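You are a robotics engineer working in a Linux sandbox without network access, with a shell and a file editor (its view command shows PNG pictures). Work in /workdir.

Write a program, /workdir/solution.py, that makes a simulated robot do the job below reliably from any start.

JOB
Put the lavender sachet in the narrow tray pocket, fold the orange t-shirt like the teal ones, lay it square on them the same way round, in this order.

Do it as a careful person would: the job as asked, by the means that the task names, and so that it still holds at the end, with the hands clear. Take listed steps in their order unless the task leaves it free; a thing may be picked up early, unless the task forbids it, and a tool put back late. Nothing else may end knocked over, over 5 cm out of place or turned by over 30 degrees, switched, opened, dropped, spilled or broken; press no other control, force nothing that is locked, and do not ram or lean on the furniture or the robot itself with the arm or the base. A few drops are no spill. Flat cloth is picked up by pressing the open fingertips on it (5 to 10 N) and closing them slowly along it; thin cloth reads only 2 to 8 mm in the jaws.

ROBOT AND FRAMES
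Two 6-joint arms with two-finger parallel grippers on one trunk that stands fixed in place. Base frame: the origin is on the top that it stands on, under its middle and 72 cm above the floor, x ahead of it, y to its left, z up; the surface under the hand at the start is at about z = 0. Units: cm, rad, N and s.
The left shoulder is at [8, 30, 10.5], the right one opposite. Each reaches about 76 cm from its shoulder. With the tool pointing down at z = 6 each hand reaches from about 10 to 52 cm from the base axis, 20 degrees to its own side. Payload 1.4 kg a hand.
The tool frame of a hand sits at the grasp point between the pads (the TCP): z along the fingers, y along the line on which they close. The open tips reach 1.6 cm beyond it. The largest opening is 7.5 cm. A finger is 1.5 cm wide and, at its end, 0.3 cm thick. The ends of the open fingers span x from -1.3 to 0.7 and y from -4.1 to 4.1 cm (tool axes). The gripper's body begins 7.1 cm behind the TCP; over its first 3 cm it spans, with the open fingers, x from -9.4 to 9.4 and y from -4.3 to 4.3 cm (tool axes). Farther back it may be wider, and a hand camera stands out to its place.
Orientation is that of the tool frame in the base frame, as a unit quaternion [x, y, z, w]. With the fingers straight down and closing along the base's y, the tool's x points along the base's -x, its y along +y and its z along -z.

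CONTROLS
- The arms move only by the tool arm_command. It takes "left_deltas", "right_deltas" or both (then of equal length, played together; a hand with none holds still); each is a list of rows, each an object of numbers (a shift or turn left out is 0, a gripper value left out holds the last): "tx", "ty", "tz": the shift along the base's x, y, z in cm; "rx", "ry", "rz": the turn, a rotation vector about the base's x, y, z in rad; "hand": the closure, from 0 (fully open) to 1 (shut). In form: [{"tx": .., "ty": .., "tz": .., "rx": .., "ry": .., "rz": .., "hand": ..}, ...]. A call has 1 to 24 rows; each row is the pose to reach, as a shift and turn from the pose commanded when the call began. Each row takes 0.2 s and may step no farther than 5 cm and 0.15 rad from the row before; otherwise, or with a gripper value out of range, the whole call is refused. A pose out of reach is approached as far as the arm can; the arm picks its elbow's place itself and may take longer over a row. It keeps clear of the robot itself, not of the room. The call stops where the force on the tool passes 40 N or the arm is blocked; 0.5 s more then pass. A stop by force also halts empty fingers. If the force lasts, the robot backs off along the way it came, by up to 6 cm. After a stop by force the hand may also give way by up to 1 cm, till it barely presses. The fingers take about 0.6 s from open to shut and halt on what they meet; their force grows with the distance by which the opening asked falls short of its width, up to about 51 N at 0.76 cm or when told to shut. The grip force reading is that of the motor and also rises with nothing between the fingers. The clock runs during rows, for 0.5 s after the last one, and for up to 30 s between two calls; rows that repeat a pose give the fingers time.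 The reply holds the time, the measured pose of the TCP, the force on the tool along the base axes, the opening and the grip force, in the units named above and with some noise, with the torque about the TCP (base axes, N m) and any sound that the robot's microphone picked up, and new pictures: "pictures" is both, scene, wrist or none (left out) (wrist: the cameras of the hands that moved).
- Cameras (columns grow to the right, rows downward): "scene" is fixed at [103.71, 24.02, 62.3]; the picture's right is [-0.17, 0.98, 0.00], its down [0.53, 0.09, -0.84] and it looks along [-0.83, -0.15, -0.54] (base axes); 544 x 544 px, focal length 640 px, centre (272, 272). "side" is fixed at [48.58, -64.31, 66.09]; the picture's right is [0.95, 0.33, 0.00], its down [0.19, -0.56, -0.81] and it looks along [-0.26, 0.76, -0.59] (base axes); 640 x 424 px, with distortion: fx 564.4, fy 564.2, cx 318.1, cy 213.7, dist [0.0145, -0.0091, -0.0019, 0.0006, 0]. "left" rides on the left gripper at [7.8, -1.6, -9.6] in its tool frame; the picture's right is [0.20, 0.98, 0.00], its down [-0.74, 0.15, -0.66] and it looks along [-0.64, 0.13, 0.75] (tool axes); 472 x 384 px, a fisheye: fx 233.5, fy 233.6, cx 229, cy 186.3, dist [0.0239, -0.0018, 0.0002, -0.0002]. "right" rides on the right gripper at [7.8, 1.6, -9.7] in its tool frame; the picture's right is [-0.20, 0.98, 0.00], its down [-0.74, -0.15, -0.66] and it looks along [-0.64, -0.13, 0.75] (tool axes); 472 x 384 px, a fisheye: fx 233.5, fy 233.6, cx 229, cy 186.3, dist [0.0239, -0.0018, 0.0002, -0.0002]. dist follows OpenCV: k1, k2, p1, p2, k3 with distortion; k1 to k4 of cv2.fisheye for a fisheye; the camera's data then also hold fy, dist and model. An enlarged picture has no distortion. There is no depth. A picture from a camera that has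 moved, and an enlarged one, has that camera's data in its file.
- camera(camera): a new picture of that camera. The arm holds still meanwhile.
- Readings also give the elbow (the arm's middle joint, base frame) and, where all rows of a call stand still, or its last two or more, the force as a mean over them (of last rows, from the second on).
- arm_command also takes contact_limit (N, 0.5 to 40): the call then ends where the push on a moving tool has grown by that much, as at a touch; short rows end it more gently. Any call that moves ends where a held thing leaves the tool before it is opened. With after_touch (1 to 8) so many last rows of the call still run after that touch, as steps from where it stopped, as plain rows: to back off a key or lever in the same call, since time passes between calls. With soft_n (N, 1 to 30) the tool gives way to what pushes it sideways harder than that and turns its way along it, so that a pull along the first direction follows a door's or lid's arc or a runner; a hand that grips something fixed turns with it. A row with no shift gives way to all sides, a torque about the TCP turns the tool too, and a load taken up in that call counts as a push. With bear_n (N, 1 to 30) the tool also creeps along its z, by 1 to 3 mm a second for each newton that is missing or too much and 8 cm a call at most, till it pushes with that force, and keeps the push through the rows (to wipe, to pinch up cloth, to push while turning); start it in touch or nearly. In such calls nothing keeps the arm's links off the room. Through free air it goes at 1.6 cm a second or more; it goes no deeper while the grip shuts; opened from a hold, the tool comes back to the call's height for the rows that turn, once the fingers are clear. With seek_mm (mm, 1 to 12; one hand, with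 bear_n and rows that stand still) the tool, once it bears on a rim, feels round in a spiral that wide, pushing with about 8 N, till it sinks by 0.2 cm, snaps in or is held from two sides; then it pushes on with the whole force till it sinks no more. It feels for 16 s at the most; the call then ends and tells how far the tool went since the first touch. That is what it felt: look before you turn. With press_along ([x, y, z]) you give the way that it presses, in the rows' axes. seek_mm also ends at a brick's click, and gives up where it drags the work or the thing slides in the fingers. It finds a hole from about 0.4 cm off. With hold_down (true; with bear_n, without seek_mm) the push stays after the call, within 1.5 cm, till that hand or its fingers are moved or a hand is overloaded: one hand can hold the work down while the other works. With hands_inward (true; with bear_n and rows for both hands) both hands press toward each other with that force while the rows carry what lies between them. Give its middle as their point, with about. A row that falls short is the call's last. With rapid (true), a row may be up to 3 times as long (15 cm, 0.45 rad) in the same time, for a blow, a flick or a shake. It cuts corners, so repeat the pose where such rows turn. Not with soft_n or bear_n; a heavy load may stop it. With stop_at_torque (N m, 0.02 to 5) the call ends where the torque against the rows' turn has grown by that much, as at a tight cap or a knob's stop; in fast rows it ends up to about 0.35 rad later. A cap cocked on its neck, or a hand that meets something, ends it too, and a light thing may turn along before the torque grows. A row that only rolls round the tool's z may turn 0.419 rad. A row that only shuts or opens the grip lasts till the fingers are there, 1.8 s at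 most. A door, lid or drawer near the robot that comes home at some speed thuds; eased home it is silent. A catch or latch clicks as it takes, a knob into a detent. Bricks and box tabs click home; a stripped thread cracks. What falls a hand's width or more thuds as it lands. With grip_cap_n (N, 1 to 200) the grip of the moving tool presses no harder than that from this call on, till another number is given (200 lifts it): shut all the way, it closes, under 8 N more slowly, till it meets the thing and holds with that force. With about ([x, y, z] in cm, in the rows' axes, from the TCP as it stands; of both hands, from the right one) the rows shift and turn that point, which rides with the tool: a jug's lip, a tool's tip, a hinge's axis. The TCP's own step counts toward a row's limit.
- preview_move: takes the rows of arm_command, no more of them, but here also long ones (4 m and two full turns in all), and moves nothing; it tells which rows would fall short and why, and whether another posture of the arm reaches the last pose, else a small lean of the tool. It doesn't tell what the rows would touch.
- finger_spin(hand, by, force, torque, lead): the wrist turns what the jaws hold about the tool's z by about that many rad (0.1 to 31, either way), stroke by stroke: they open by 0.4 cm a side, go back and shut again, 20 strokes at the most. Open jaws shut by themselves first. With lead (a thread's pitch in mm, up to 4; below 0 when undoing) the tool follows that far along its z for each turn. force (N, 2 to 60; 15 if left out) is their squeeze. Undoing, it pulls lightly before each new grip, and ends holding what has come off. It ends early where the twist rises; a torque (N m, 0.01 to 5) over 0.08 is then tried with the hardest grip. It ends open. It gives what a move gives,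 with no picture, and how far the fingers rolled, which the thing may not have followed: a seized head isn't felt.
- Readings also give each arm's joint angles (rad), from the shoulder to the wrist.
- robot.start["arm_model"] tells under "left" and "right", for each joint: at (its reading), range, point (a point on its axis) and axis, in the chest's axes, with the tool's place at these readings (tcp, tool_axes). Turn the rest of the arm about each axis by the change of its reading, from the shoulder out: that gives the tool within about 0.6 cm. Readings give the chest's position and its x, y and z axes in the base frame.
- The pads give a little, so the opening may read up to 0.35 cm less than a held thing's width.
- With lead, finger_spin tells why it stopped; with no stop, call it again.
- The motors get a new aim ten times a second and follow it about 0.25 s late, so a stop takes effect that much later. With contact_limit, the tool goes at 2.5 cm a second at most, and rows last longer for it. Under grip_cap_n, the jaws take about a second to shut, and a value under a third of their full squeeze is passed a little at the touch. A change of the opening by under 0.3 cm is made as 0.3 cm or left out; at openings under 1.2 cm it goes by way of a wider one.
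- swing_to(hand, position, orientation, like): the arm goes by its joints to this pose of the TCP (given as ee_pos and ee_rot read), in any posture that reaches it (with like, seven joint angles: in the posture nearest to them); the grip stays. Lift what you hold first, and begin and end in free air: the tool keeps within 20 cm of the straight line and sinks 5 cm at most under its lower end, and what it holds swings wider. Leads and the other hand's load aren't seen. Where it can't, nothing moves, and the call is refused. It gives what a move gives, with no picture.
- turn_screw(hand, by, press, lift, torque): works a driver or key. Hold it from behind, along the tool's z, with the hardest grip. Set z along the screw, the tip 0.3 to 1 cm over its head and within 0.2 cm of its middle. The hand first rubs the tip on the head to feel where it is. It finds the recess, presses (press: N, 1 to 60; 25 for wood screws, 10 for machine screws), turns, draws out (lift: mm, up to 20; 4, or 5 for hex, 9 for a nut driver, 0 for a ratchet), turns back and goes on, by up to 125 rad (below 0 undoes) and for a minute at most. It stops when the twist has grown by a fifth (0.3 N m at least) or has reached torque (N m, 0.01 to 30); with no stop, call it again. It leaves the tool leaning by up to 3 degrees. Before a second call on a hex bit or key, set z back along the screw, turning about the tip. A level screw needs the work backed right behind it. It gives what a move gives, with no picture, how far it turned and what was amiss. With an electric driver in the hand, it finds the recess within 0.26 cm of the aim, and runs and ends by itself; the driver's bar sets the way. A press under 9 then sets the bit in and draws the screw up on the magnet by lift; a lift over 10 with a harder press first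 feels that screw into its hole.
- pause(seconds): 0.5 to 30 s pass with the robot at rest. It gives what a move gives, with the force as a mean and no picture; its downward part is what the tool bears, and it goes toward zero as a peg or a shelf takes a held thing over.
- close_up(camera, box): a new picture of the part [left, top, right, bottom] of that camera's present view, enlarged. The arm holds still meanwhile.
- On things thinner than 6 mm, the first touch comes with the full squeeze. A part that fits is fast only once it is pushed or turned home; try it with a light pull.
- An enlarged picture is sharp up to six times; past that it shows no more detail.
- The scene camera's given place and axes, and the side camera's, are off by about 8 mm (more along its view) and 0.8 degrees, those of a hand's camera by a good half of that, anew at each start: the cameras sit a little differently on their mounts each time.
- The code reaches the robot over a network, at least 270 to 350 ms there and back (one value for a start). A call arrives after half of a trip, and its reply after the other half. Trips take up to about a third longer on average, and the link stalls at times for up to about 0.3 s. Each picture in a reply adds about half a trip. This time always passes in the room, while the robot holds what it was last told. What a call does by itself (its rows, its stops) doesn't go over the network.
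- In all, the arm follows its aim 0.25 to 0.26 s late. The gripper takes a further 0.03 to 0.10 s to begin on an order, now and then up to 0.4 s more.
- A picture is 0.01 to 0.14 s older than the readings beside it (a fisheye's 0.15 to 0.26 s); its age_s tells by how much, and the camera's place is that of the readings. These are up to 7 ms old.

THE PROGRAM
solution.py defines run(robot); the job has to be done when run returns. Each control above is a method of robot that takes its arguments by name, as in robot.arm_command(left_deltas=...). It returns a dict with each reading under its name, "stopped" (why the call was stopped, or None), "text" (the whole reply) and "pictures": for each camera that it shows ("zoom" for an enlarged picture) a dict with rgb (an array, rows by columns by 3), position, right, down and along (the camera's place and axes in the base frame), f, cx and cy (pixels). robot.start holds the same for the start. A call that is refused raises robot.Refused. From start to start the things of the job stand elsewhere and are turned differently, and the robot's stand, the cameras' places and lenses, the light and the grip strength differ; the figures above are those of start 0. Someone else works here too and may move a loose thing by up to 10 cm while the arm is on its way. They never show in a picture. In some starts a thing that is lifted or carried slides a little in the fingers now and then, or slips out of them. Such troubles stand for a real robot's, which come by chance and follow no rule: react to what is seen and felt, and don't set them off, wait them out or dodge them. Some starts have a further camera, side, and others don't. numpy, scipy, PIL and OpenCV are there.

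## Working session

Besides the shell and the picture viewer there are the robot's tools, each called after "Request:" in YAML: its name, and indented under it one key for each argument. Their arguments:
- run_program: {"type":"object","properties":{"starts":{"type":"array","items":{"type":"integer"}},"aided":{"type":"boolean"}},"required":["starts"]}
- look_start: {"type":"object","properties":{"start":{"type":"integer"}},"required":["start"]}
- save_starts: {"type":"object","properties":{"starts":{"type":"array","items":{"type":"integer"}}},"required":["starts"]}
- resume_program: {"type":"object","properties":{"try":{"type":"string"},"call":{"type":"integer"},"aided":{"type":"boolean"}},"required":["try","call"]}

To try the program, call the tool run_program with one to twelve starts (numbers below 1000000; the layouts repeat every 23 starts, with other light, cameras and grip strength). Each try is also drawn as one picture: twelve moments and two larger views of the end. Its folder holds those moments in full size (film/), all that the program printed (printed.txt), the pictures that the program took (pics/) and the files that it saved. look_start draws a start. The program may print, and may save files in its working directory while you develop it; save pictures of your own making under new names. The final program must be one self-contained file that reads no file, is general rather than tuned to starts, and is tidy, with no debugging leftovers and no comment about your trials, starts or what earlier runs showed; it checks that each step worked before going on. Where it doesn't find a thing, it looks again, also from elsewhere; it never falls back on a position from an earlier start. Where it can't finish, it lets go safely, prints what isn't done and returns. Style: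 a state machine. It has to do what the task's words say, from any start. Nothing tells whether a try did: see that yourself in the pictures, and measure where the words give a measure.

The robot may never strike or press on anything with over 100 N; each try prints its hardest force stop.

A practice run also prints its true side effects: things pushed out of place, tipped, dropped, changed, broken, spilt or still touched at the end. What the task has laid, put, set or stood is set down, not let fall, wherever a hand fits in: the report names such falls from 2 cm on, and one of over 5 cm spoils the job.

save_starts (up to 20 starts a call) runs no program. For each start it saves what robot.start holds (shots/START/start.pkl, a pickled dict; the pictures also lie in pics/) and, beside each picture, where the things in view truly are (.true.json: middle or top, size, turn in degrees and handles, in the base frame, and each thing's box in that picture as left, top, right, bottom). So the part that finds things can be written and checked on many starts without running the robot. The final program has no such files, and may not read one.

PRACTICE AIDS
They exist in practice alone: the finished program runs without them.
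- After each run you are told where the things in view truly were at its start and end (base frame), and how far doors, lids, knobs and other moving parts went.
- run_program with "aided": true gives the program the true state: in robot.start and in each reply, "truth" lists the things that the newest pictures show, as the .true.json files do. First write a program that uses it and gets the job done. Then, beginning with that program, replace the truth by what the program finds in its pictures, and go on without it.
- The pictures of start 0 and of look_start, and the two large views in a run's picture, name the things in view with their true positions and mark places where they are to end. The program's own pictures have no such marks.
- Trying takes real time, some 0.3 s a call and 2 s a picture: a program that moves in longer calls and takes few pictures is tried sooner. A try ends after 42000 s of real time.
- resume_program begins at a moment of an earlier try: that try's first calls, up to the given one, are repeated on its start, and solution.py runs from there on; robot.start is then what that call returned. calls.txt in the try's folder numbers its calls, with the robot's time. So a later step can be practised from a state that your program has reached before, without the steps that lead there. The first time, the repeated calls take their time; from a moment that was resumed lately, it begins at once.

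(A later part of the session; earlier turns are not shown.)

```bash
cd /workdir && sed -n 1,420p src/d_job.py
```

```text
# ---------------------------------------------------------------- handling cloth

PILE, TRAY, POCKET_FLOOR = (22.9, 18.9, 4.8), (33.6, 24.0, 2.4), 0.6
SHIRT_LENGTH, COLLAR = 42.8, 5.3
HOVER, THINNEST_HOLD, FIRM_HOLD, ALL_LAYERS = 4.8, 0.08, 0.13, 0.55
AHEAD = np.array([1.0, 0.0])


def first_workable(plan, choices):
    """The first of several choices for which `plan` finds a way."""
    for choice in choices[:-1]:
        try:
            plan(choice)
            return choice
        except Trouble:
            continue
    return choices[-1]


class Grip:
    """A corner or edge of the shirt and the way to take it: the inner finger lands `bite` from it, along `inward`.

    While the jaws shut, the hand's dip grows by `rock`, which keeps the outer finger down at the cloth's edge.
    """

    def __init__(self, point, outward, inward, corner=False, offset=0.0, bite=3.3, opening=4.0, doubt=4.0, rock=0.0, **attitude):
        self.point, self.outward, self.inward = point, unit(outward), unit(inward)
        self.corner, self.offset, self.bite, self.opening, self.doubt, self.rock = corner, offset, bite, opening, doubt, rock
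        self.attitudes = attitudes(self.inward, **attitude)

    def inside(self, depth):
        return self.point + self.offset + depth * self.inward

    def middle(self):
        return self.inside(self.bite - self.opening / 2)

    def find(self, outline, reach):
        if self.corner:
            return outline.corner(self.outward, self.point, reach)
        return outline.edge(self.point, self.outward, reach)


class Handling:
    """Looking at the shirt, taking hold of it and letting it go."""

    def __init__(self, robot):
        self.arms = Arms(robot)
        self.eyes = Eyes(self.arms)
        self.lane, self.table = 0.0, None

    def outline(self, *views):
        outline = Outline()
        for view in views:
            outline.add(view, self.table)
        return outline

    def parked(self, hand):
        p = [26, self.lane + SIDE[hand] * 26, 19]
        return To(p, tool(0.3 * azimuth(hand, p)))

    def park(self):
        """Takes the hands out of the fixed camera's view of the work."""
        step = {hand: self.parked(hand) for hand in HANDS}
        if any(norm(step[hand].p - self.arms.aim[hand][0]) > 0.1 for hand in HANDS):
            apart = self.shifted(HANDS, lambda hand: [9, 3 * SIDE[hand]], 2)
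            self.arms.move(*first_workable(self.arms.plan, [[step], [apart, step]]))

    def tour(self, z):
        """Views of the table from the hands, one place after another."""
        for hand, y in (('left', 40), ('left', 22), ('left', 4), ('right', -14), ('right', -32)):
            for x in (46, 32):
                self.arms.move({other: self.parked(other) for other in HANDS} | {hand: To([x, y, 15], tool(azimuth(hand, [x, y])), WIDE_OPEN)},
                               look=True)
                yield self.eyes.hand(hand, z)

    def search(self, name, find, z):
        """Looks with the hands for a thing that the fixed camera doesn't show."""
        found = next(filter(None, map(find, self.tour(z))), None)
        if found is None:
            raise Trouble(f'the {name} is not in sight')
        return found

    def scene_outline(self, z):
        """The outline in the fixed camera's picture, sharpened by an enlarged one."""
        outline = self.outline(self.eyes.scene(z))
        if outline.cloth.any():
            outline.add(self.eyes.scene(z, grown(outline.cloth, 6 * SCALE)), self.table)
        return outline

    def hand_view(self, hand, near, z, radius=9):
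        """The newest view from a hand; where glare hides the colours around `near`, an enlarged one of that part."""
        view, around = self.eyes.hand(hand, z), norm(GRID - near) < radius
        return view if view.glare(around) < 0.25 else self.eyes.hand(hand, z, around & view.seen)

    def overview(self, z=0.3):
        self.park()
        outline = self.scene_outline(z)
        if area(outline.cloth) < 100:
            outline = self.outline(*self.tour(z))
        if area(outline.cloth) < 100:
            raise Trouble('the shirt is not in sight')
        return outline

    def abreast(self, x, span, z, R=None, rows=1):
        """A step that holds the hands side by side over the lane."""
        places = {hand: [x, self.lane + SIDE[hand] * span / 2, z] for hand in HANDS}
        return {hand: To(p, R[hand] if R else tool(azimuth(hand, p)), rows=rows) for hand, p in places.items()}

    def shifted(self, hands, level, up, jaws=None, rows=1):
        """A step that shifts hands from where they are now; `level` gives each hand's shift along the table."""
        return {hand: To(off_base(hand, self.arms.aim[hand][0] + at(level(hand), up)), None, jaws, rows) for hand in hands}

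    def look_closely(self, hand, grip, z=0.2, farther=0.0):
        """Moves a grip to where the hand's camera sees it, if that is within its doubt or `farther` beyond."""
        reach, outline = grip.doubt + farther, self.outline(self.hand_view(hand, grip.point, z))
        found = grip.find(outline, reach + 1)
        if found is not None and norm(found - grip.point) < reach:
            grip.point = found
        return outline

    def pinch_attitudes(self, grips):
        return self.arms.choose({hand: ([at(grip.middle(), z) for z in (-0.5, HOVER)], *grip.attitudes) for hand, grip in grips.items()})

    def approach(self, step):
        """Comes down to a step from above, and takes pictures there."""
        self.arms.move({hand: to._replace(p=off_base(hand, to.p + 3 * UP)) for hand, to in step.items()}, step, look=True)

    def pinch(self, grips, press=0.7):
        """Takes the grips, a dict by hand, pressing the open fingertips on the cloth and closing them along it.

        The hands' cameras correct the grips, and a hand that closes on nothing looks and tries again.
        """
        arms, R = self.arms, self.pinch_attitudes(grips)
        for hand, grip in grips.items():
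            grip.inward = unit(R[hand][:2, 1] * np.sign(R[hand][:2, 1] @ grip.inward))
        empty = grips

        def step(z, opening=1.0, rows=1):
            return {hand: To(at(grip.middle(), z), lean(R[hand], grip.inward, -opening * grip.rock * (1 - attempt / 3)), opening * grip.opening, rows)
                    for hand, grip in empty.items()}

        for attempt in range(3):
            if attempt:
                arms.move(step(0.8, rows=4), step(HOVER), look=True)
            else:
                self.approach(step(HOVER))
            for hand, grip in empty.items():
                self.look_closely(hand, grip, farther=3.0 * attempt)
            self.shut(step(2.2, rows=2), step(-press, rows=3), step(-press - 0.1), step(-press - 0.4 - 0.3 * attempt, 0, 5), step(-0.9, 0, 2))
            empty = {hand: grip for hand, grip in grips.items() if arms.width(hand) < FIRM_HOLD}
            if not empty:
                return
        raise Trouble('the fingers close on nothing')

    def shut(self, *steps):
        """Plays steps that end with shut jaws; cloth that escapes a finger on the way doesn't end them."""
        try:
            self.arms.move(*steps)
        except Slipped:
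            self.arms.move(steps[-1], steps[-1])

    def gather(self, grips):
        """Takes a stack of layers by its sides: the inner fingers hold it down and the outer ones push its edges up to them.

        Returns the outlines that the hands saw just before.
        """
        arms, R = self.arms, self.pinch_attitudes(grips)

        def step(closure, z, rows=1):
            poses = {}
            for hand, grip in grips.items():
                opening, leant = (1 - closure) * grip.opening, lean(R[hand], grip.inward, closure * grip.rock)
                to_inner = leant[:, 1] * np.sign(leant[:2, 1] @ grip.inward) * opening / 2
                middle = grip.inside(grip.bite - 0.8 * closure) - to_inner[:2]
                poses[hand] = To(at(middle, z + abs(to_inner[2])), leant, opening, rows)
            return poses

        self.approach(step(0, HOVER))
        outlines = [self.look_closely(hand, grip, 0.8) for hand, grip in grips.items()]
        self.shut(step(0, 2.5, 2), step(0, -0.4, 3), step(0, -0.5), step(0.5, -0.5, 4), step(1, -0.3, 4), step(1, -0.2, 2))
        if min(map(arms.width, grips)) < ALL_LAYERS:
            raise Trouble('the fingers missed some layers of the folded shirt')
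        return outlines

    def swing_over(self, landings, count=6, stride=3.0):
        """Carries the hands in arcs to their landings, a dict of hand -> (position, orientation, height of the arc)."""
        steps = [{} for _ in range(count)]
        for hand, (p, R, height) in landings.items():
            start, R_start = at(self.arms.aim[hand][0], 0.2), self.arms.aim[hand][1]
            for step, f in zip(steps, np.arange(1, count + 1) / count):
                level = start + (p - start) * (1 - math.cos(f * math.pi)) / 2
                z = start[2] + f * (p[2] - start[2]) + height * math.sin(f * math.pi)
                step[hand] = To(at(level, z), turn(f * turn_between(R_start, R)) @ R_start)
        self.carry(*steps, stride=stride)

    def carry(self, *steps, **options):
        """Moves with cloth in the hands, and checks that it stayed there."""
        holding = [hand for hand in HANDS if self.arms.jaws[hand] == 0]
        self.arms.move(*steps, **options)
        if any(self.arms.width(hand) < THINNEST_HOLD for hand in holding):
            raise Slipped('the cloth has left the fingers')

    def let_go(self, wipes):
        """Opens the hands and draws each along its wipe, which rolls out the pinched tuft, then lifts them."""
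        def step(share, up, rows):
            return self.shifted(wipes, lambda hand: share * wipes[hand], up, 2.8, rows)

        self.arms.move(step(0.4, 0.1, 3), step(1.0, 0.3, 2), step(1.25, 7.0, 2))


# ---------------------------------------------------------------- the job

Part = namedtuple('Part', 'stations held unfolded widest crease ahead bite z')


class Job(Handling):
    """The state machine. Each state looks, checks what came before, acts, and returns the next state."""

    MOST_VISITS, MOST_TROUBLES, MOST_SPREADS = 12, 4, 4
    PARTS = (Part((4, 7), 7, 15.0, 12.0, 8.2, -0.7, 2.5, 2.3), Part((27, 30, 33), 30, 18.7, 12.0, 8.15, 1.1, 2.8, 2.3))

    def __init__(self, robot):
        super().__init__(robot)
        self.pile = self.shirt = None
        self.table_edge, self.hem_width = 0.0, 16.5
        self.visits, self.troubles, self.folds = Counter(), Counter(), Counter()
        self.to_do = ['put the sachet in the pocket', 'fold the t-shirt', 'lay it on the pile']

    def run(self):
        state = self.survey
        while state and self.visits[state] < self.MOST_VISITS and self.troubles[state] < self.MOST_TROUBLES:
            self.visits[state] += 1
            try:
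                state = state()
            except Trouble as trouble:
                print(f'{state.__name__}: {trouble}')
                self.troubles[state] += 1
                state = self.recover(state)
        self.release_all()
        print('Not done: ' + '; '.join(self.to_do) if self.to_do else 'Done.')

    def done(self, task):
        self.to_do = [other for other in self.to_do if task not in other]

    def recover(self, state):
        """Lets go, and goes back to the state that looks at how things lie now."""
        self.release_all()
        self.eyes.forget()
        return {self.spread_by_sleeves: self.take_first_sleeve, self.spread_by_hem: self.check_flat, self.check_flat: self.spread_by_hem,
                self.sight_shirt: self.fold_sides, self.fold_in_half: self.check_fold, self.stack: self.check_fold}.get(state, state)

    def release_all(self):
        """Sets down what the hands hold and takes them out of the way."""
        arms = self.arms
        holding = [hand for hand in HANDS if arms.jaws[hand] < 2.5]
        try:
            if holding:
                too_near_tray = max(arms.aim[hand][0][1] for hand in holding) - self.lane - 12
                if too_near_tray > 0 and self.table is not None:
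                    arms.move(self.shifted(holding, lambda hand: [0, -too_near_tray], 0))
                arms.move({hand: To(at(arms.aim[hand][0], 2 + arms.space.height(arms.aim[hand][0][:2]))) for hand in holding})
                self.let_go({hand: np.zeros(2) for hand in holding})
            self.park()
        except Trouble as trouble:
            print(f'letting go: {trouble}')

    # ---- the pile and the sachet

    def survey(self):
        self.find_pile()
        self.find_pocket()
        self.lane = float(np.clip(self.beside_pile(34), -17, 3))
        return self.stow_sachet

    def beside_pile(self, by):
        return self.pile.point(-8)[1] - by

    def find_pile(self):
        """Finds the pile and the way it is turned with the fixed camera, then its exact place with the left hand's camera."""
        self.park()
        seen = self.eyes.scene(3.8).pile()
        self.set_pile(Frame(seen.point(-1.5), seen.along) if seen else self.search('teal pile', View.pile, 3.8))
        for _ in range(2):
            self.arms.move({'left': To(at(self.pile.point(-5), 9), tool(angle(self.pile.along)), WIDE_OPEN)}, look=True)
            close, tips = self.eyes.hand('left', 3.8).pile(), self.arms.pose('left')[0][:2]
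            if close is None:
                raise Trouble("the teal pile doesn't show from close by")
            before, under_tips = self.pile, Frame(tips, self.pile.along)
            self.set_pile(Frame(under_tips.point(0.6 - close.s(tips), -0.3 - close.t(tips)), before.along))
            if norm(before.origin - self.pile.origin) < 2.5:
                break
        if seen:
            self.eyes.calibrate(seen.point(-1.5), self.pile.origin, 3.8)

    def set_pile(self, pile):
        """Takes the frame at the pile's far edge; the tray and its pocket lie around it."""
        self.pile = pile
        middle, tray = (Frame(pile.point(ahead - PILE[0] / 2), pile.along) for ahead in (0.0, 3.2))
        self.pocket = Frame(pile.point(4.95), pile.along)
        self.arms.space.blocks, self.arms.space.wall = [(tray, TRAY), (middle, PILE)], tray.origin[1] + 26
        self.over_pile = middle.covers(GRID, PILE, 5.0)
        self.beside_tray = (GRID[..., 0] > 9) & (tray.t(GRID) < -13) & (tray.t(GRID) > -80)

    def find_pocket(self):
        """Looks down into the pocket, with the hand turned as it will be with the sachet."""
        place = self.pocket.origin
        self.arms.move({'left': To(at(place, 9), tool(self.sachet_yaw(place, self.pocket.across)), WIDE_OPEN)},
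                       {'left': To(at(place, 6), rows=2)}, look=True)
        self.pocket = self.eyes.hand('left', TRAY[2]).pocket(self.pocket) or self.pocket

    def find_sachet(self):
        self.park()
        return self.eyes.scene(1.3).sachet() or self.search('sachet', View.sachet, 1.3)

    @staticmethod
    def sachet_yaw(xy, along):
        """The yaw at which the left hand closes across a sachet lying at xy."""
        return angle(along * np.sign(along @ heading(azimuth('left', xy) - 0.3)))

    def line_up(self, sachet):
        """Brings the left hand over the sachet, turned to close across it, and follows it if it lies elsewhere by now."""
        for _ in range(4):
            aimed, hover = sachet, 5.4 + self.arms.space.height(sachet.origin)
            self.arms.move({'left': To(at(aimed.origin, hover + 3), tool(self.sachet_yaw(aimed.origin, aimed.along)), WIDE_OPEN)},
                           {'left': To(at(aimed.origin, hover), rows=2)}, look=True)
            sachet = self.eyes.hand('left', 1.4).sachet()
            if sachet is None:
                break
            if norm(sachet.origin - aimed.origin) < 1.4 and abs(sachet.along @ aimed.across) < 0.3:
                return sachet
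        raise Trouble('the sachet is no longer where it was seen')

    def stow_sachet(self):
        arms, seen = self.arms, self.find_sachet()
        sachet = self.line_up(seen)
        if self.in_pocket(sachet):
            return self.sachet_stowed()
        if norm(sachet.origin - seen.origin) < 2.5:
            self.eyes.calibrate(seen.origin, sachet.origin, 1.3, weight=0.5)
        arms.move({'left': To(at(sachet.origin, arms.aim['left'][0][2] - 1), rows=2)}, {'left': To(at(sachet.origin, 0.7), rows=5)})
        arms.move({'left': To(jaws=0)}, grip_cap_n=12)
        width = arms.width('left')
        if not 1.7 < width < 4.7:
            arms.move({'left': To(jaws=WIDE_OPEN, rows=3)}, {'left': To(at(sachet.origin, 9))})
            raise Trouble('the fingers missed the sachet')
        gripped_at, final_yaw = np.clip(arms.pose('left')[0][2], 0.7, 1.5), self.sachet_yaw(self.pocket.origin, self.pocket.across)
        place, gate, high = self.pocket.origin, self.pocket.point(1.5, -11), gripped_at + 3.7
        arms.move({'left': To(at(sachet.origin, high), rows=2)}, {'left': To(at(gate, high), tool((angle(-arms.aim['left'][1][:, 0]) + final_yaw) / 2))},
                  {'left': To(at(place, high), tool(final_yaw))}, stride=3.0)
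        # A hand that stops too high has met a wall of the pocket.
        for shift in (0.0, 0.7, -0.7, 1.4, -1.4, 0.0):
            place = self.pocket.point(shift)
            arms.move({'left': To(at(arms.aim['left'][0], high), rows=2)}, {'left': To(at(place, high), rows=2)},
                      {'left': To(at(place, 1.3), rows=5)}, {'left': To()})
            if arms.pose('left')[0][2] < max(gripped_at + POCKET_FLOOR, 1.7) + 0.55:
                break
        arms.move({'left': To(jaws=min(width + 1.3, 4.9), rows=3)}, {'left': To(at(place, 6.5), rows=4)}, {'left': To(jaws=WIDE_OPEN, rows=2)},
                  grip_cap_n=200, look=True)
        return self.check_sachet

    def in_pocket(self, sachet):
        return sachet is not None and self.pocket.covers(sachet.origin, (4.0, 16)) and abs(sachet.along @ self.pocket.along) < 0.45

    def check_sachet(self):
        return self.sachet_stowed() if self.in_pocket(self.eyes.hand('left', 1.7).sachet()) else self.stow_sachet

    def sachet_stowed(self):
        self.done('sachet')
        self.park()
        self.find_table()
        return self.take_first_sleeve

    # ---- spreading the shirt

    def find_table(self):
        self.table_edge = self.eyes.scene(0.0).table_edge(self.lane) + 0.4
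        self.table = self.beside_tray & (GRID[..., 0] < self.table_edge - 1.2)

    def take_first_sleeve(self):
        """Lifts the sleeve that sticks out of the heap toward the tray, which draws the other one out."""
        outline, outward = self.overview(), heading(1.9)
        corner = outline.corner(outward, outline.middle(), 25)
        if corner is None:
            raise Trouble('no sleeve shows')
        inward = unit(self.overview(4.0).middle() - corner) - outward
        self.pinch({'left': Grip(corner, heading(2.05), inward, corner=True, bite=3.5, doubt=6.0, turned=[-1])})
        y = np.clip(corner[1] + 21, self.lane + 14, self.lane + 22)
        self.carry(self.shifted(['left'], lambda hand: np.zeros(2), 5.4, rows=2), {'left': To([32, y - 5, 16.5], tool(-0.6))},
                   {'left': To([33, y, 28.5], tool(-0.5))})
        return self.spread_by_sleeves

    def spread_by_sleeves(self):
        """Hangs the shirt between its sleeves and lays it down, the hem toward the robot."""
        around = self.arms.aim['left'][0][:2] - [3, 24]
        corner = self.scene_outline(0.3).corner(heading(-1.9), around, 11)
        if corner is None:
            raise Trouble("the second sleeve doesn't show")
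        self.pinch({'right': Grip(corner, heading(-2.2), heading(0.8), corner=True, bite=3.4, turned=[1])})
        far = min(55, self.table_edge - 3.5)
        self.carry(self.shifted(['right'], lambda hand: np.zeros(2), 5.4, rows=2),
                   self.abreast(28, 34, 30.5), self.abreast(24, 41, 38.5, rows=4))
        self.carry(self.abreast(30, 41, 27.5), self.abreast(far - 12, 41, 12.5), self.abreast(far, 41, 2.0))
        self.let_go({hand: np.zeros(2) for hand in HANDS})
        return self.spread_by_hem

    @staticmethod
    def near_corners(outline):
        """The two corners of the shirt that are nearest the robot, and the frame between them."""
        frame = Frame(outline.middle(), AHEAD)
        for _ in range(2):
            corners = {hand: outline.corner(unit(SIDE[hand] * frame.across - 1.2 * frame.along), frame.origin, 40) for hand in HANDS}
            if any(corner is None for corner in corners.values()) or norm(corners['left'] - corners['right']) < 9:
                raise Trouble("the hem's corners don't show")
            frame = Frame((corners['left'] + corners['right']) / 2, left_of(corners['right'] - corners['left']))
        return corners, frame

    @staticmethod
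    def far_end(outline, frame):
```

```bash
cd /workdir && sed -n 420,700p src/d_job.py
```

```text
    def far_end(outline, frame):
        if not outline.cloth.any():
            raise Trouble("the collar doesn't show")
        return Frame(frame.point(frame.s(GRID[largest(outline.cloth)]).max() - 1), frame.along)

    def shows_collar(self, outline, frame):
        return outline.seen[self.far_end(outline, frame).covers(GRID, (3.5, 15))].all()

    def view_of_collar(self, far_end):
        hand = 'left' if self.lane > 0 else 'right'
        self.arms.move({OTHER[hand]: self.parked(OTHER[hand]), hand: To(at(far_end.origin, 6), tool(angle(far_end.along)), WIDE_OPEN)}, look=True)
        return self.hand_view(hand, far_end.origin, 0.3)

    def collar_points(self, outline, frame):
        """The two points of the collar, which reach farthest along the frame. A hand looks if they may be out of sight."""
        if not self.shows_collar(outline, frame):
            outline.add(self.view_of_collar(self.far_end(outline, frame)), self.table)
        points = {hand: outline.corner(frame.along, self.far_end(outline, frame).point(0, SIDE[hand] * COLLAR), 4.5) for hand in HANDS}
        if any(point is None for point in points.values()):
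            raise Trouble("the collar doesn't show")
        return points

    def measure(self, outline):
        """Sets the spread shirt's frame, from the middle of its hem toward its collar, and tells whether it lies flat."""
        _, hem = self.near_corners(outline)
        sides = [[outline.edge(hem.point(s, SIDE[hand] * 15), SIDE[hand] * hem.across, 6) for hand in HANDS] for s in range(6, 21, 3)]
        sides = np.array([pair for pair in sides if all(edge is not None for edge in pair)])
        if len(sides) < 2:
            raise Trouble("the shirt's sides don't show")
        waist, width = sides.mean((0, 1)), np.median(norm(sides[:, 0] - sides[:, 1]))
        collar = self.collar_points(outline, Frame(waist, hem.along))
        neck, spread = (collar['left'] + collar['right']) / 2, collar['left'] - collar['right']
        axis = Frame(waist, neck - waist)
        middle = axis.point(axis.s(hem.origin))
        edge = outline.edge(middle, -axis.along, half=6)
        self.shirt = Frame(middle if edge is None else edge, axis.along)
        return width > 27.5 and self.shirt.s(neck) > 39.0 and abs(spread @ axis.along) < 2.6

    def spread_by_hem(self):
        """Hangs the shirt by the corners of its hem and draws it over the table's edge onto the table, the collar last."""
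        corners, hem = self.near_corners(self.overview())
        grips = first_workable(self.pinch_attitudes, [
            {hand: Grip(corners[hand], SIDE[hand] * hem.across - hem.along, 0.5 * hem.along - SIDE[hand] * hem.across,
                        corner=True, offset=up * hem.along, doubt=6.0, turned=[SIDE[hand]]) for hand in HANDS} for up in (0.7, 2.0, 3.3, 4.6)])
        self.pinch(grips)
        for hand in HANDS:
            self.eyes.calibrate(corners[hand], grips[hand].point, 0.3)
        self.lane = max(self.lane, min(self.beside_pile(32.2), -9.0))
        up, span = norm(grips['left'].offset) - 0.7, 26.5
        last = self.table_edge - SHIRT_LENGTH
        near = max(np.clip(last - 1.7, 13.5, 17.0), min(clear_of_base(self.lane - 8, 12.5) + 5.6, last + 0.7), clear_of_base(self.lane - span / 2, 12.0)) + up
        ends = self.abreast(near, span, 1.4)
        R = self.arms.choose({hand: ([np.array(ends[hand].p)], *attitudes(0.2 * AHEAD - [0, SIDE[hand]], turned=[SIDE[hand]], firm=0.3))
                              for hand in HANDS})

        def beyond_edge(by, z, rows=1):
            reach = min(farthest_x(hand, self.lane + SIDE[hand] * span / 2, z - up) for hand in HANDS)
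            return self.abreast(min(self.table_edge + by, reach), span, z - up, rows=rows)

        self.carry(self.shifted(HANDS, lambda hand: 2 * hem.along, 6.4, rows=2), beyond_edge(-18, 28.5), beyond_edge(-1, 46),
                   beyond_edge(3.5, 44, 2), beyond_edge(4.5, 41.5, 2))
        self.carry(beyond_edge(0, 38.5, 2), self.abreast(near + 19, span, 17.3),
                   self.abreast(near + 6, span, 5.0, R), self.abreast(near, span, 1.4, R, rows=3))
        self.let_go({hand: np.zeros(2) for hand in HANDS})
        return self.check_flat

    def check_flat(self):
        flat = self.measure(self.overview())
        return self.sight_shirt if flat or self.visits[self.spread_by_hem] >= self.MOST_SPREADS else self.spread_by_hem

    def sight_shirt(self):
        """Lets the hands find the hem's corners and the collar's points, which sets the fixed camera right for the folding."""
        outline, shirt = self.overview(), self.shirt
        corners = self.near_corners(self.overview(0.8))[0]
        places = {hand: off_base(hand, at(corners[hand] + 2 * shirt.along, 5.5)) for hand in HANDS}
        self.approach({hand: To(p, tool(azimuth(hand, p) + 0.9 * SIDE[hand]), WIDE_OPEN) for hand, p in places.items()})
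        for hand, seen in corners.items():
            found = self.outline(self.hand_view(hand, seen, 0.8)).corner(unit(SIDE[hand] * shirt.across - 1.2 * shirt.along), seen, 6)
            if found is not None:
                self.eyes.calibrate(seen, found, 0.8, weight=4.0)
                corners[hand] = found
        if self.shows_collar(outline, shirt):
            seen = self.collar_points(outline, shirt)
            found = self.collar_points(self.outline(self.view_of_collar(self.far_end(outline, shirt))), shirt)
            for hand in HANDS:
                if abs((found[hand] - corners[hand]) @ shirt.along - SHIRT_LENGTH) < 3.0:
                    self.eyes.calibrate(seen[hand], found[hand], 0.3, weight=1.5)
        self.measure(self.overview())
        return self.fold_sides

    # ---- folding

    def half_width(self, outline, hand, stations):
        """How far the shirt reaches out on a hand's side, at most, at these distances from the hem."""
        outward = SIDE[hand] * self.shirt.across
        edges = [outline.edge(self.shirt.point(s) + 15 * outward, outward, reach=11) for s in stations]
        return max((SIDE[hand] * self.shirt.t(edge) for edge in edges if edge is not None), default=None)

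    def fold_sides(self):
        """Folds in the next part of a side that still reaches out too far."""
        outline = self.overview(0.8)
        for hand in HANDS:
            for part in self.PARTS:
                reach = self.half_width(outline, hand, part.stations)
                if (reach or part.unfolded * (not self.folds[hand, part])) > part.widest and self.folds[hand, part] < 2:
                    self.folds[hand, part] += 1
                    self.fold_part(hand, part, reach or part.unfolded)
                    return self.fold_sides
        return self.fold_in_half

    def fold_part(self, hand, part, reach):
        shirt, outward = self.shirt, SIDE[hand] * self.shirt.across
        grip = Grip(shirt.point(part.held) + reach * outward, outward, -outward, bite=part.bite, opening=part.bite + 0.8)
        self.pinch({hand: grip})
        held = grip.inside(grip.bite)
        crease = part.crease - 0.4 * np.clip(part.unfolded - 1.2 - reach, 0, 2.5)
        landing = held - 2 * max((held - shirt.origin) @ outward - crease, 1.5) * outward + part.ahead * shirt.along
        height = max(3.2, 0.36 * norm(landing - grip.middle()))
        self.swing_over({hand: (at(landing, part.z), lean(self.arms.aim[hand][1], outward, 0.45), height)})
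        self.let_go({hand: -2.5 * outward})

    OVERHANG, HELD, RELEASE, LEAN, ARC, PITCH = 7.3, 3.6, 2.0, 0.1, 11.0, 0.6

    def hem_middle(self, outline):
        """The middle of the hem, now that the sides are folded in; also notes how wide it is."""
        shirt, middle = self.shirt, self.shirt.origin
        sides = [outline.edge(shirt.point(4.5, SIDE[hand] * 8), SIDE[hand] * shirt.across, half=2.5) for hand in HANDS]
        if all(side is not None for side in sides):
            middle, self.hem_width = shirt.point(0, shirt.t(np.mean(sides, 0))), np.clip(norm(sides[0] - sides[1]), 15, 17.5)
        edge = outline.edge(middle, -shirt.along, half=5)
        return middle if edge is None else edge

    def shoulders(self, outline, collar):
        """For each hand the place on the shoulder's edge that lies just within the side's crease."""
        shirt, points = self.shirt, {}
        for hand, point in collar.items():
            outward = SIDE[hand] * shirt.across
            side = outline.edge(point + 3.2 * outward - 3.5 * shirt.along, outward, 4.5, 1.0)
            beside = 1.5 if side is None else np.clip((side - point) @ outward - 0.8, 0.0, 3.0)
            points[hand] = point + beside * outward - (0.6 + 0.55 * beside) * shirt.along
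        return points

    def draw_out(self, collar):
        """Draws the shirt, held at its shoulders, away from the robot: this straightens it and makes room behind its hem.

        `collar` tells how far along the shirt's frame the collar would lie by the hands' places. Returns the frame at the hem.
        """
        shirt, hem = self.shirt, collar - SHIRT_LENGTH
        within_reach = min(farthest_x(hand, p[1], 3) - 9 - p[0] for hand, (p, _) in self.arms.aim.items())
        by = max(min(22 - shirt.point(hem)[0], within_reach), 2.0)
        self.carry(self.shifted(HANDS, lambda hand: 0.3 * by * shirt.along, 2.5), self.shifted(HANDS, lambda hand: by * shirt.along, 3.5), stride=2.5)
        return Frame(shirt.point(hem + by), shirt.along)

    def fold_in_half(self):
        """Takes the shoulders, with the flaps on them, and lays the collar just beyond the hem."""
        hem, outline = self.hem_middle(self.overview(1.0)), self.overview(0.5)
        collar = self.collar_points(outline, self.shirt)
        neck = (collar['left'] + collar['right']) / 2
        shirt = self.shirt = Frame(hem, neck - hem)
        shoulders, back, outward = self.shoulders(outline, collar), -shirt.along, {hand: SIDE[hand] * shirt.across for hand in HANDS}
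        grips = first_workable(self.pinch_attitudes, [
            {hand: Grip(shoulders[hand], shirt.along, back - 0.55 * outward[hand], offset=deeper * back, opening=4.6, doubt=2.5,
                        rock=0.8 * dip, dip=dip, tilt=0.4, turned=[SIDE[hand]]) for hand in HANDS}
            for dip, deeper in ((0.3, 0), (0.15, 0), (0.15, 1), (0.05, 1), (0.05, 2), (0.05, 3))])
        self.pinch(grips, press=1.3)
        below_neck = {hand: shirt.s(neck) - shirt.s(shoulders[hand]) + shirt.s(grip.point) - shirt.s(grip.inside(grip.bite))
                      for hand, grip in grips.items()}
        shirt = self.shirt = self.draw_out(np.mean([shirt.s(grips[hand].middle()) + below_neck[hand] for hand in HANDS]))
        landings = {hand: at(shirt.point(below_neck[hand] - self.OVERHANG, shirt.t(grips[hand].middle()) + 0.25 * SIDE[hand]), 3.0) for hand in HANDS}

        def landing_attitudes(wipes):
            return self.arms.choose({hand: ([p, p + at(2.6 * wipes[hand], 0.6), p + at(2 * shirt.along, 4)],
                                            *attitudes(wipes[hand], 0.4, -0.2, True, [SIDE[hand]])) for hand, p in landings.items()})

        def step(along_wipe, up):
            return self.shifted(HANDS, lambda hand: along_wipe * wipes[hand], up, 3.4, 3)

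        wipes = first_workable(landing_attitudes, [{hand: size * unit(back + out * outward[hand]) for hand in HANDS}
                                                   for size in (1.0, 0.4) for out in (0.55, -0.2, -0.6)])
        R = landing_attitudes(wipes)
        self.swing_over({hand: (landings[hand], R[hand], self.ARC) for hand in HANDS}, count=8, stride=3.5)
        self.arms.move(step(0.8, 0.1), step(2.6, 0.6), step(3.0, 7.5))
        return self.check_fold

    @staticmethod
    def extents(frame, points):
        """The near, far, right and left bounds of points in a frame."""
        if not len(points):
            raise Trouble("the folded shirt doesn't show")
        return (*np.percentile(frame.s(points), [0.5, 99]), *np.percentile(frame.t(points), [0.7, 99.3]))

    def squared(self, frame, points):
        """The frame, turned a little so that its box around the points is smallest."""
        def turned(by):
            return Frame(frame.origin, heading(angle(frame.along) + by))

        def cost(by):
            return math.log(np.prod([np.ptp(np.percentile(v, [2, 98])) for v in (turned(by).s(points), turned(by).t(points))])) + 0.6 * by ** 2

        return turned(min(np.arange(-0.25, 0.251, 0.01), key=cost))

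    def check_fold(self):
        """Turns the shirt's frame square to the folded shirt, and shifts it if the hem can't be where it was left."""
        self.packet = GRID[largest(self.overview(1.3).cloth)]
        near, far, right, left = self.extents(self.shirt, self.packet)
        if far - near > 36:
            return self.fold_in_half
        if not 17 < far - near < 28:
            raise Trouble('the shirt is not folded in half')
        shirt = self.squared(self.shirt, self.packet)
        _, far, right, left = self.extents(shirt, self.packet)
        self.shirt = Frame(shirt.point(np.clip(0, far - 21, far - 16), np.clip(0, (right + left) / 2 - 1.5, (right + left) / 2 + 1.5)), shirt.along)
        self.done('fold')
        return self.stack

    # ---- onto the pile

    def side_grip(self, hand, held, side, inner):
        """The grip on a side of the folded shirt that lands the inner finger at `inner` from its axis, well within the lowest layer."""
        outward, bite = SIDE[hand] * self.shirt.across, np.clip(side - inner, 4.0, 6.6)
        return Grip(self.shirt.point(held) + side * outward, outward, -outward, offset=-max(side - inner - bite, 0) * outward, bite=bite,
                    opening=min(bite + 1.4, WIDE_OPEN), doubt=1.5, rock=0.25, dip=0.2, loose=True, turned=[SIDE[hand]], firm=2.0)

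    def stack(self):
        """Lifts the folded shirt by the sides of its open end, lays it on the pile, the fold first, and draws it square."""
        self.find_pile()
        arms, shirt = self.arms, self.shirt
        near, far, right, left = self.extents(shirt, self.packet)
        held = np.clip(near + 8.0, self.HELD, self.HELD + 1.5) + 1.2 * self.troubles[self.stack]
        sides = self.extents(shirt, self.packet[abs(shirt.s(self.packet) - held) < 1.5])[:1:-1]
        inner = self.hem_width / 2 - 4.6 - 0.4 * self.troubles[self.stack]
        grips = {hand: self.side_grip(hand, held, abs(t), inner) for hand, t in zip(HANDS, sides)}
        close_views = [shirt.s(GRID[largest(outline.cloth)]) for outline in self.gather(grips) if area(outline.cloth) > 100]
        near = np.mean([near] + [np.clip(np.percentile(s, 0.3), near - 2, near + 2) for s in close_views])
        fingers = [grip.inside(grip.bite) for grip in grips.values()]
        start, half_span = Frame(np.mean(fingers, 0), shirt.along), norm(fingers[0] - fingers[1]) / 2 + 1.1
        end = Frame(self.pile.point(held + 0.5 - (near + far + PILE[0]) / 2, -(right + left + sum(sides)) / 4),
                    heading(angle(self.pile.along) - 0.02 - 0.0022 * self.pile.origin[1]))
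        hang, top = far - held, PILE[2]
        R_start = {hand: lean(arms.aim[hand][1], grip.inward, self.LEAN) for hand, grip in grips.items()}

        def step(frame, s, z, rows=1, pitch=0.0):
            turned = turn(at(pitch * frame.across, 0)) @ turn([0, 0, angle(frame.along) - angle(start.along)])
            places = {hand: frame.point(s, SIDE[hand] * half_span) for hand in HANDS}
            return {hand: To(at(xy, z + droop(hand, xy)), turned @ R_start[hand], rows=rows) for hand, xy in places.items()}

        self.carry(step(start, 0.7, 4, 3), step(start, 0.3 * hang, 0.65 * hang), stride=3.0)
        self.carry(step(start, hang - 5, top + hang + 1.2), step(end, hang - 4.5, top + hang + 1.2), stride=3.2)
        self.carry(step(end, hang - 4.5, top + hang - 0.3, 2), step(end, hang - 5.5, top + 0.7 * hang), step(end, 5, top + 6.3, 1, self.PITCH),
                   step(end, 2.4, top + 4, 2, self.PITCH), step(end, 0, top + self.RELEASE, 5, 0.35), stride=2.8)

        def withdrawn(share, up, rows):
            return self.shifted(HANDS, lambda hand: SIDE[hand] * share * (grips[hand].bite + 0.5) * end.across, up, 3.0, rows)

        arms.move(withdrawn(0.25, 0.6, 4), withdrawn(1.0, 2.2, 4), withdrawn(1.15, 8, 2))
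        return self.check_stack

    def check_stack(self):
        """Looks down on the pile and compares the shirt's edges with the pile's."""
        middle = Frame(self.pile.point(-PILE[0] / 2), self.pile.along)
        self.arms.move({'left': To(at(middle.point(0.5, -4), 15), tool(angle(middle.along) - 1.3), WIDE_OPEN), 'right': self.parked('right')},
                       look=True)
        cloth = self.hand_view('left', middle.origin, PILE[2] + 1.4, radius=15).shirt(self.table | middle.covers(GRID, PILE, 2.0))
        if cloth is not None and area(cloth) > 200:
            off = np.subtract(self.extents(middle, GRID[cloth]), np.outer(PILE[:2], [-0.5, 0.5]).ravel())
            if abs(off).max() < 3.0:
                self.done('pile')
        return None


def run(robot):
    Job(robot).run()
```

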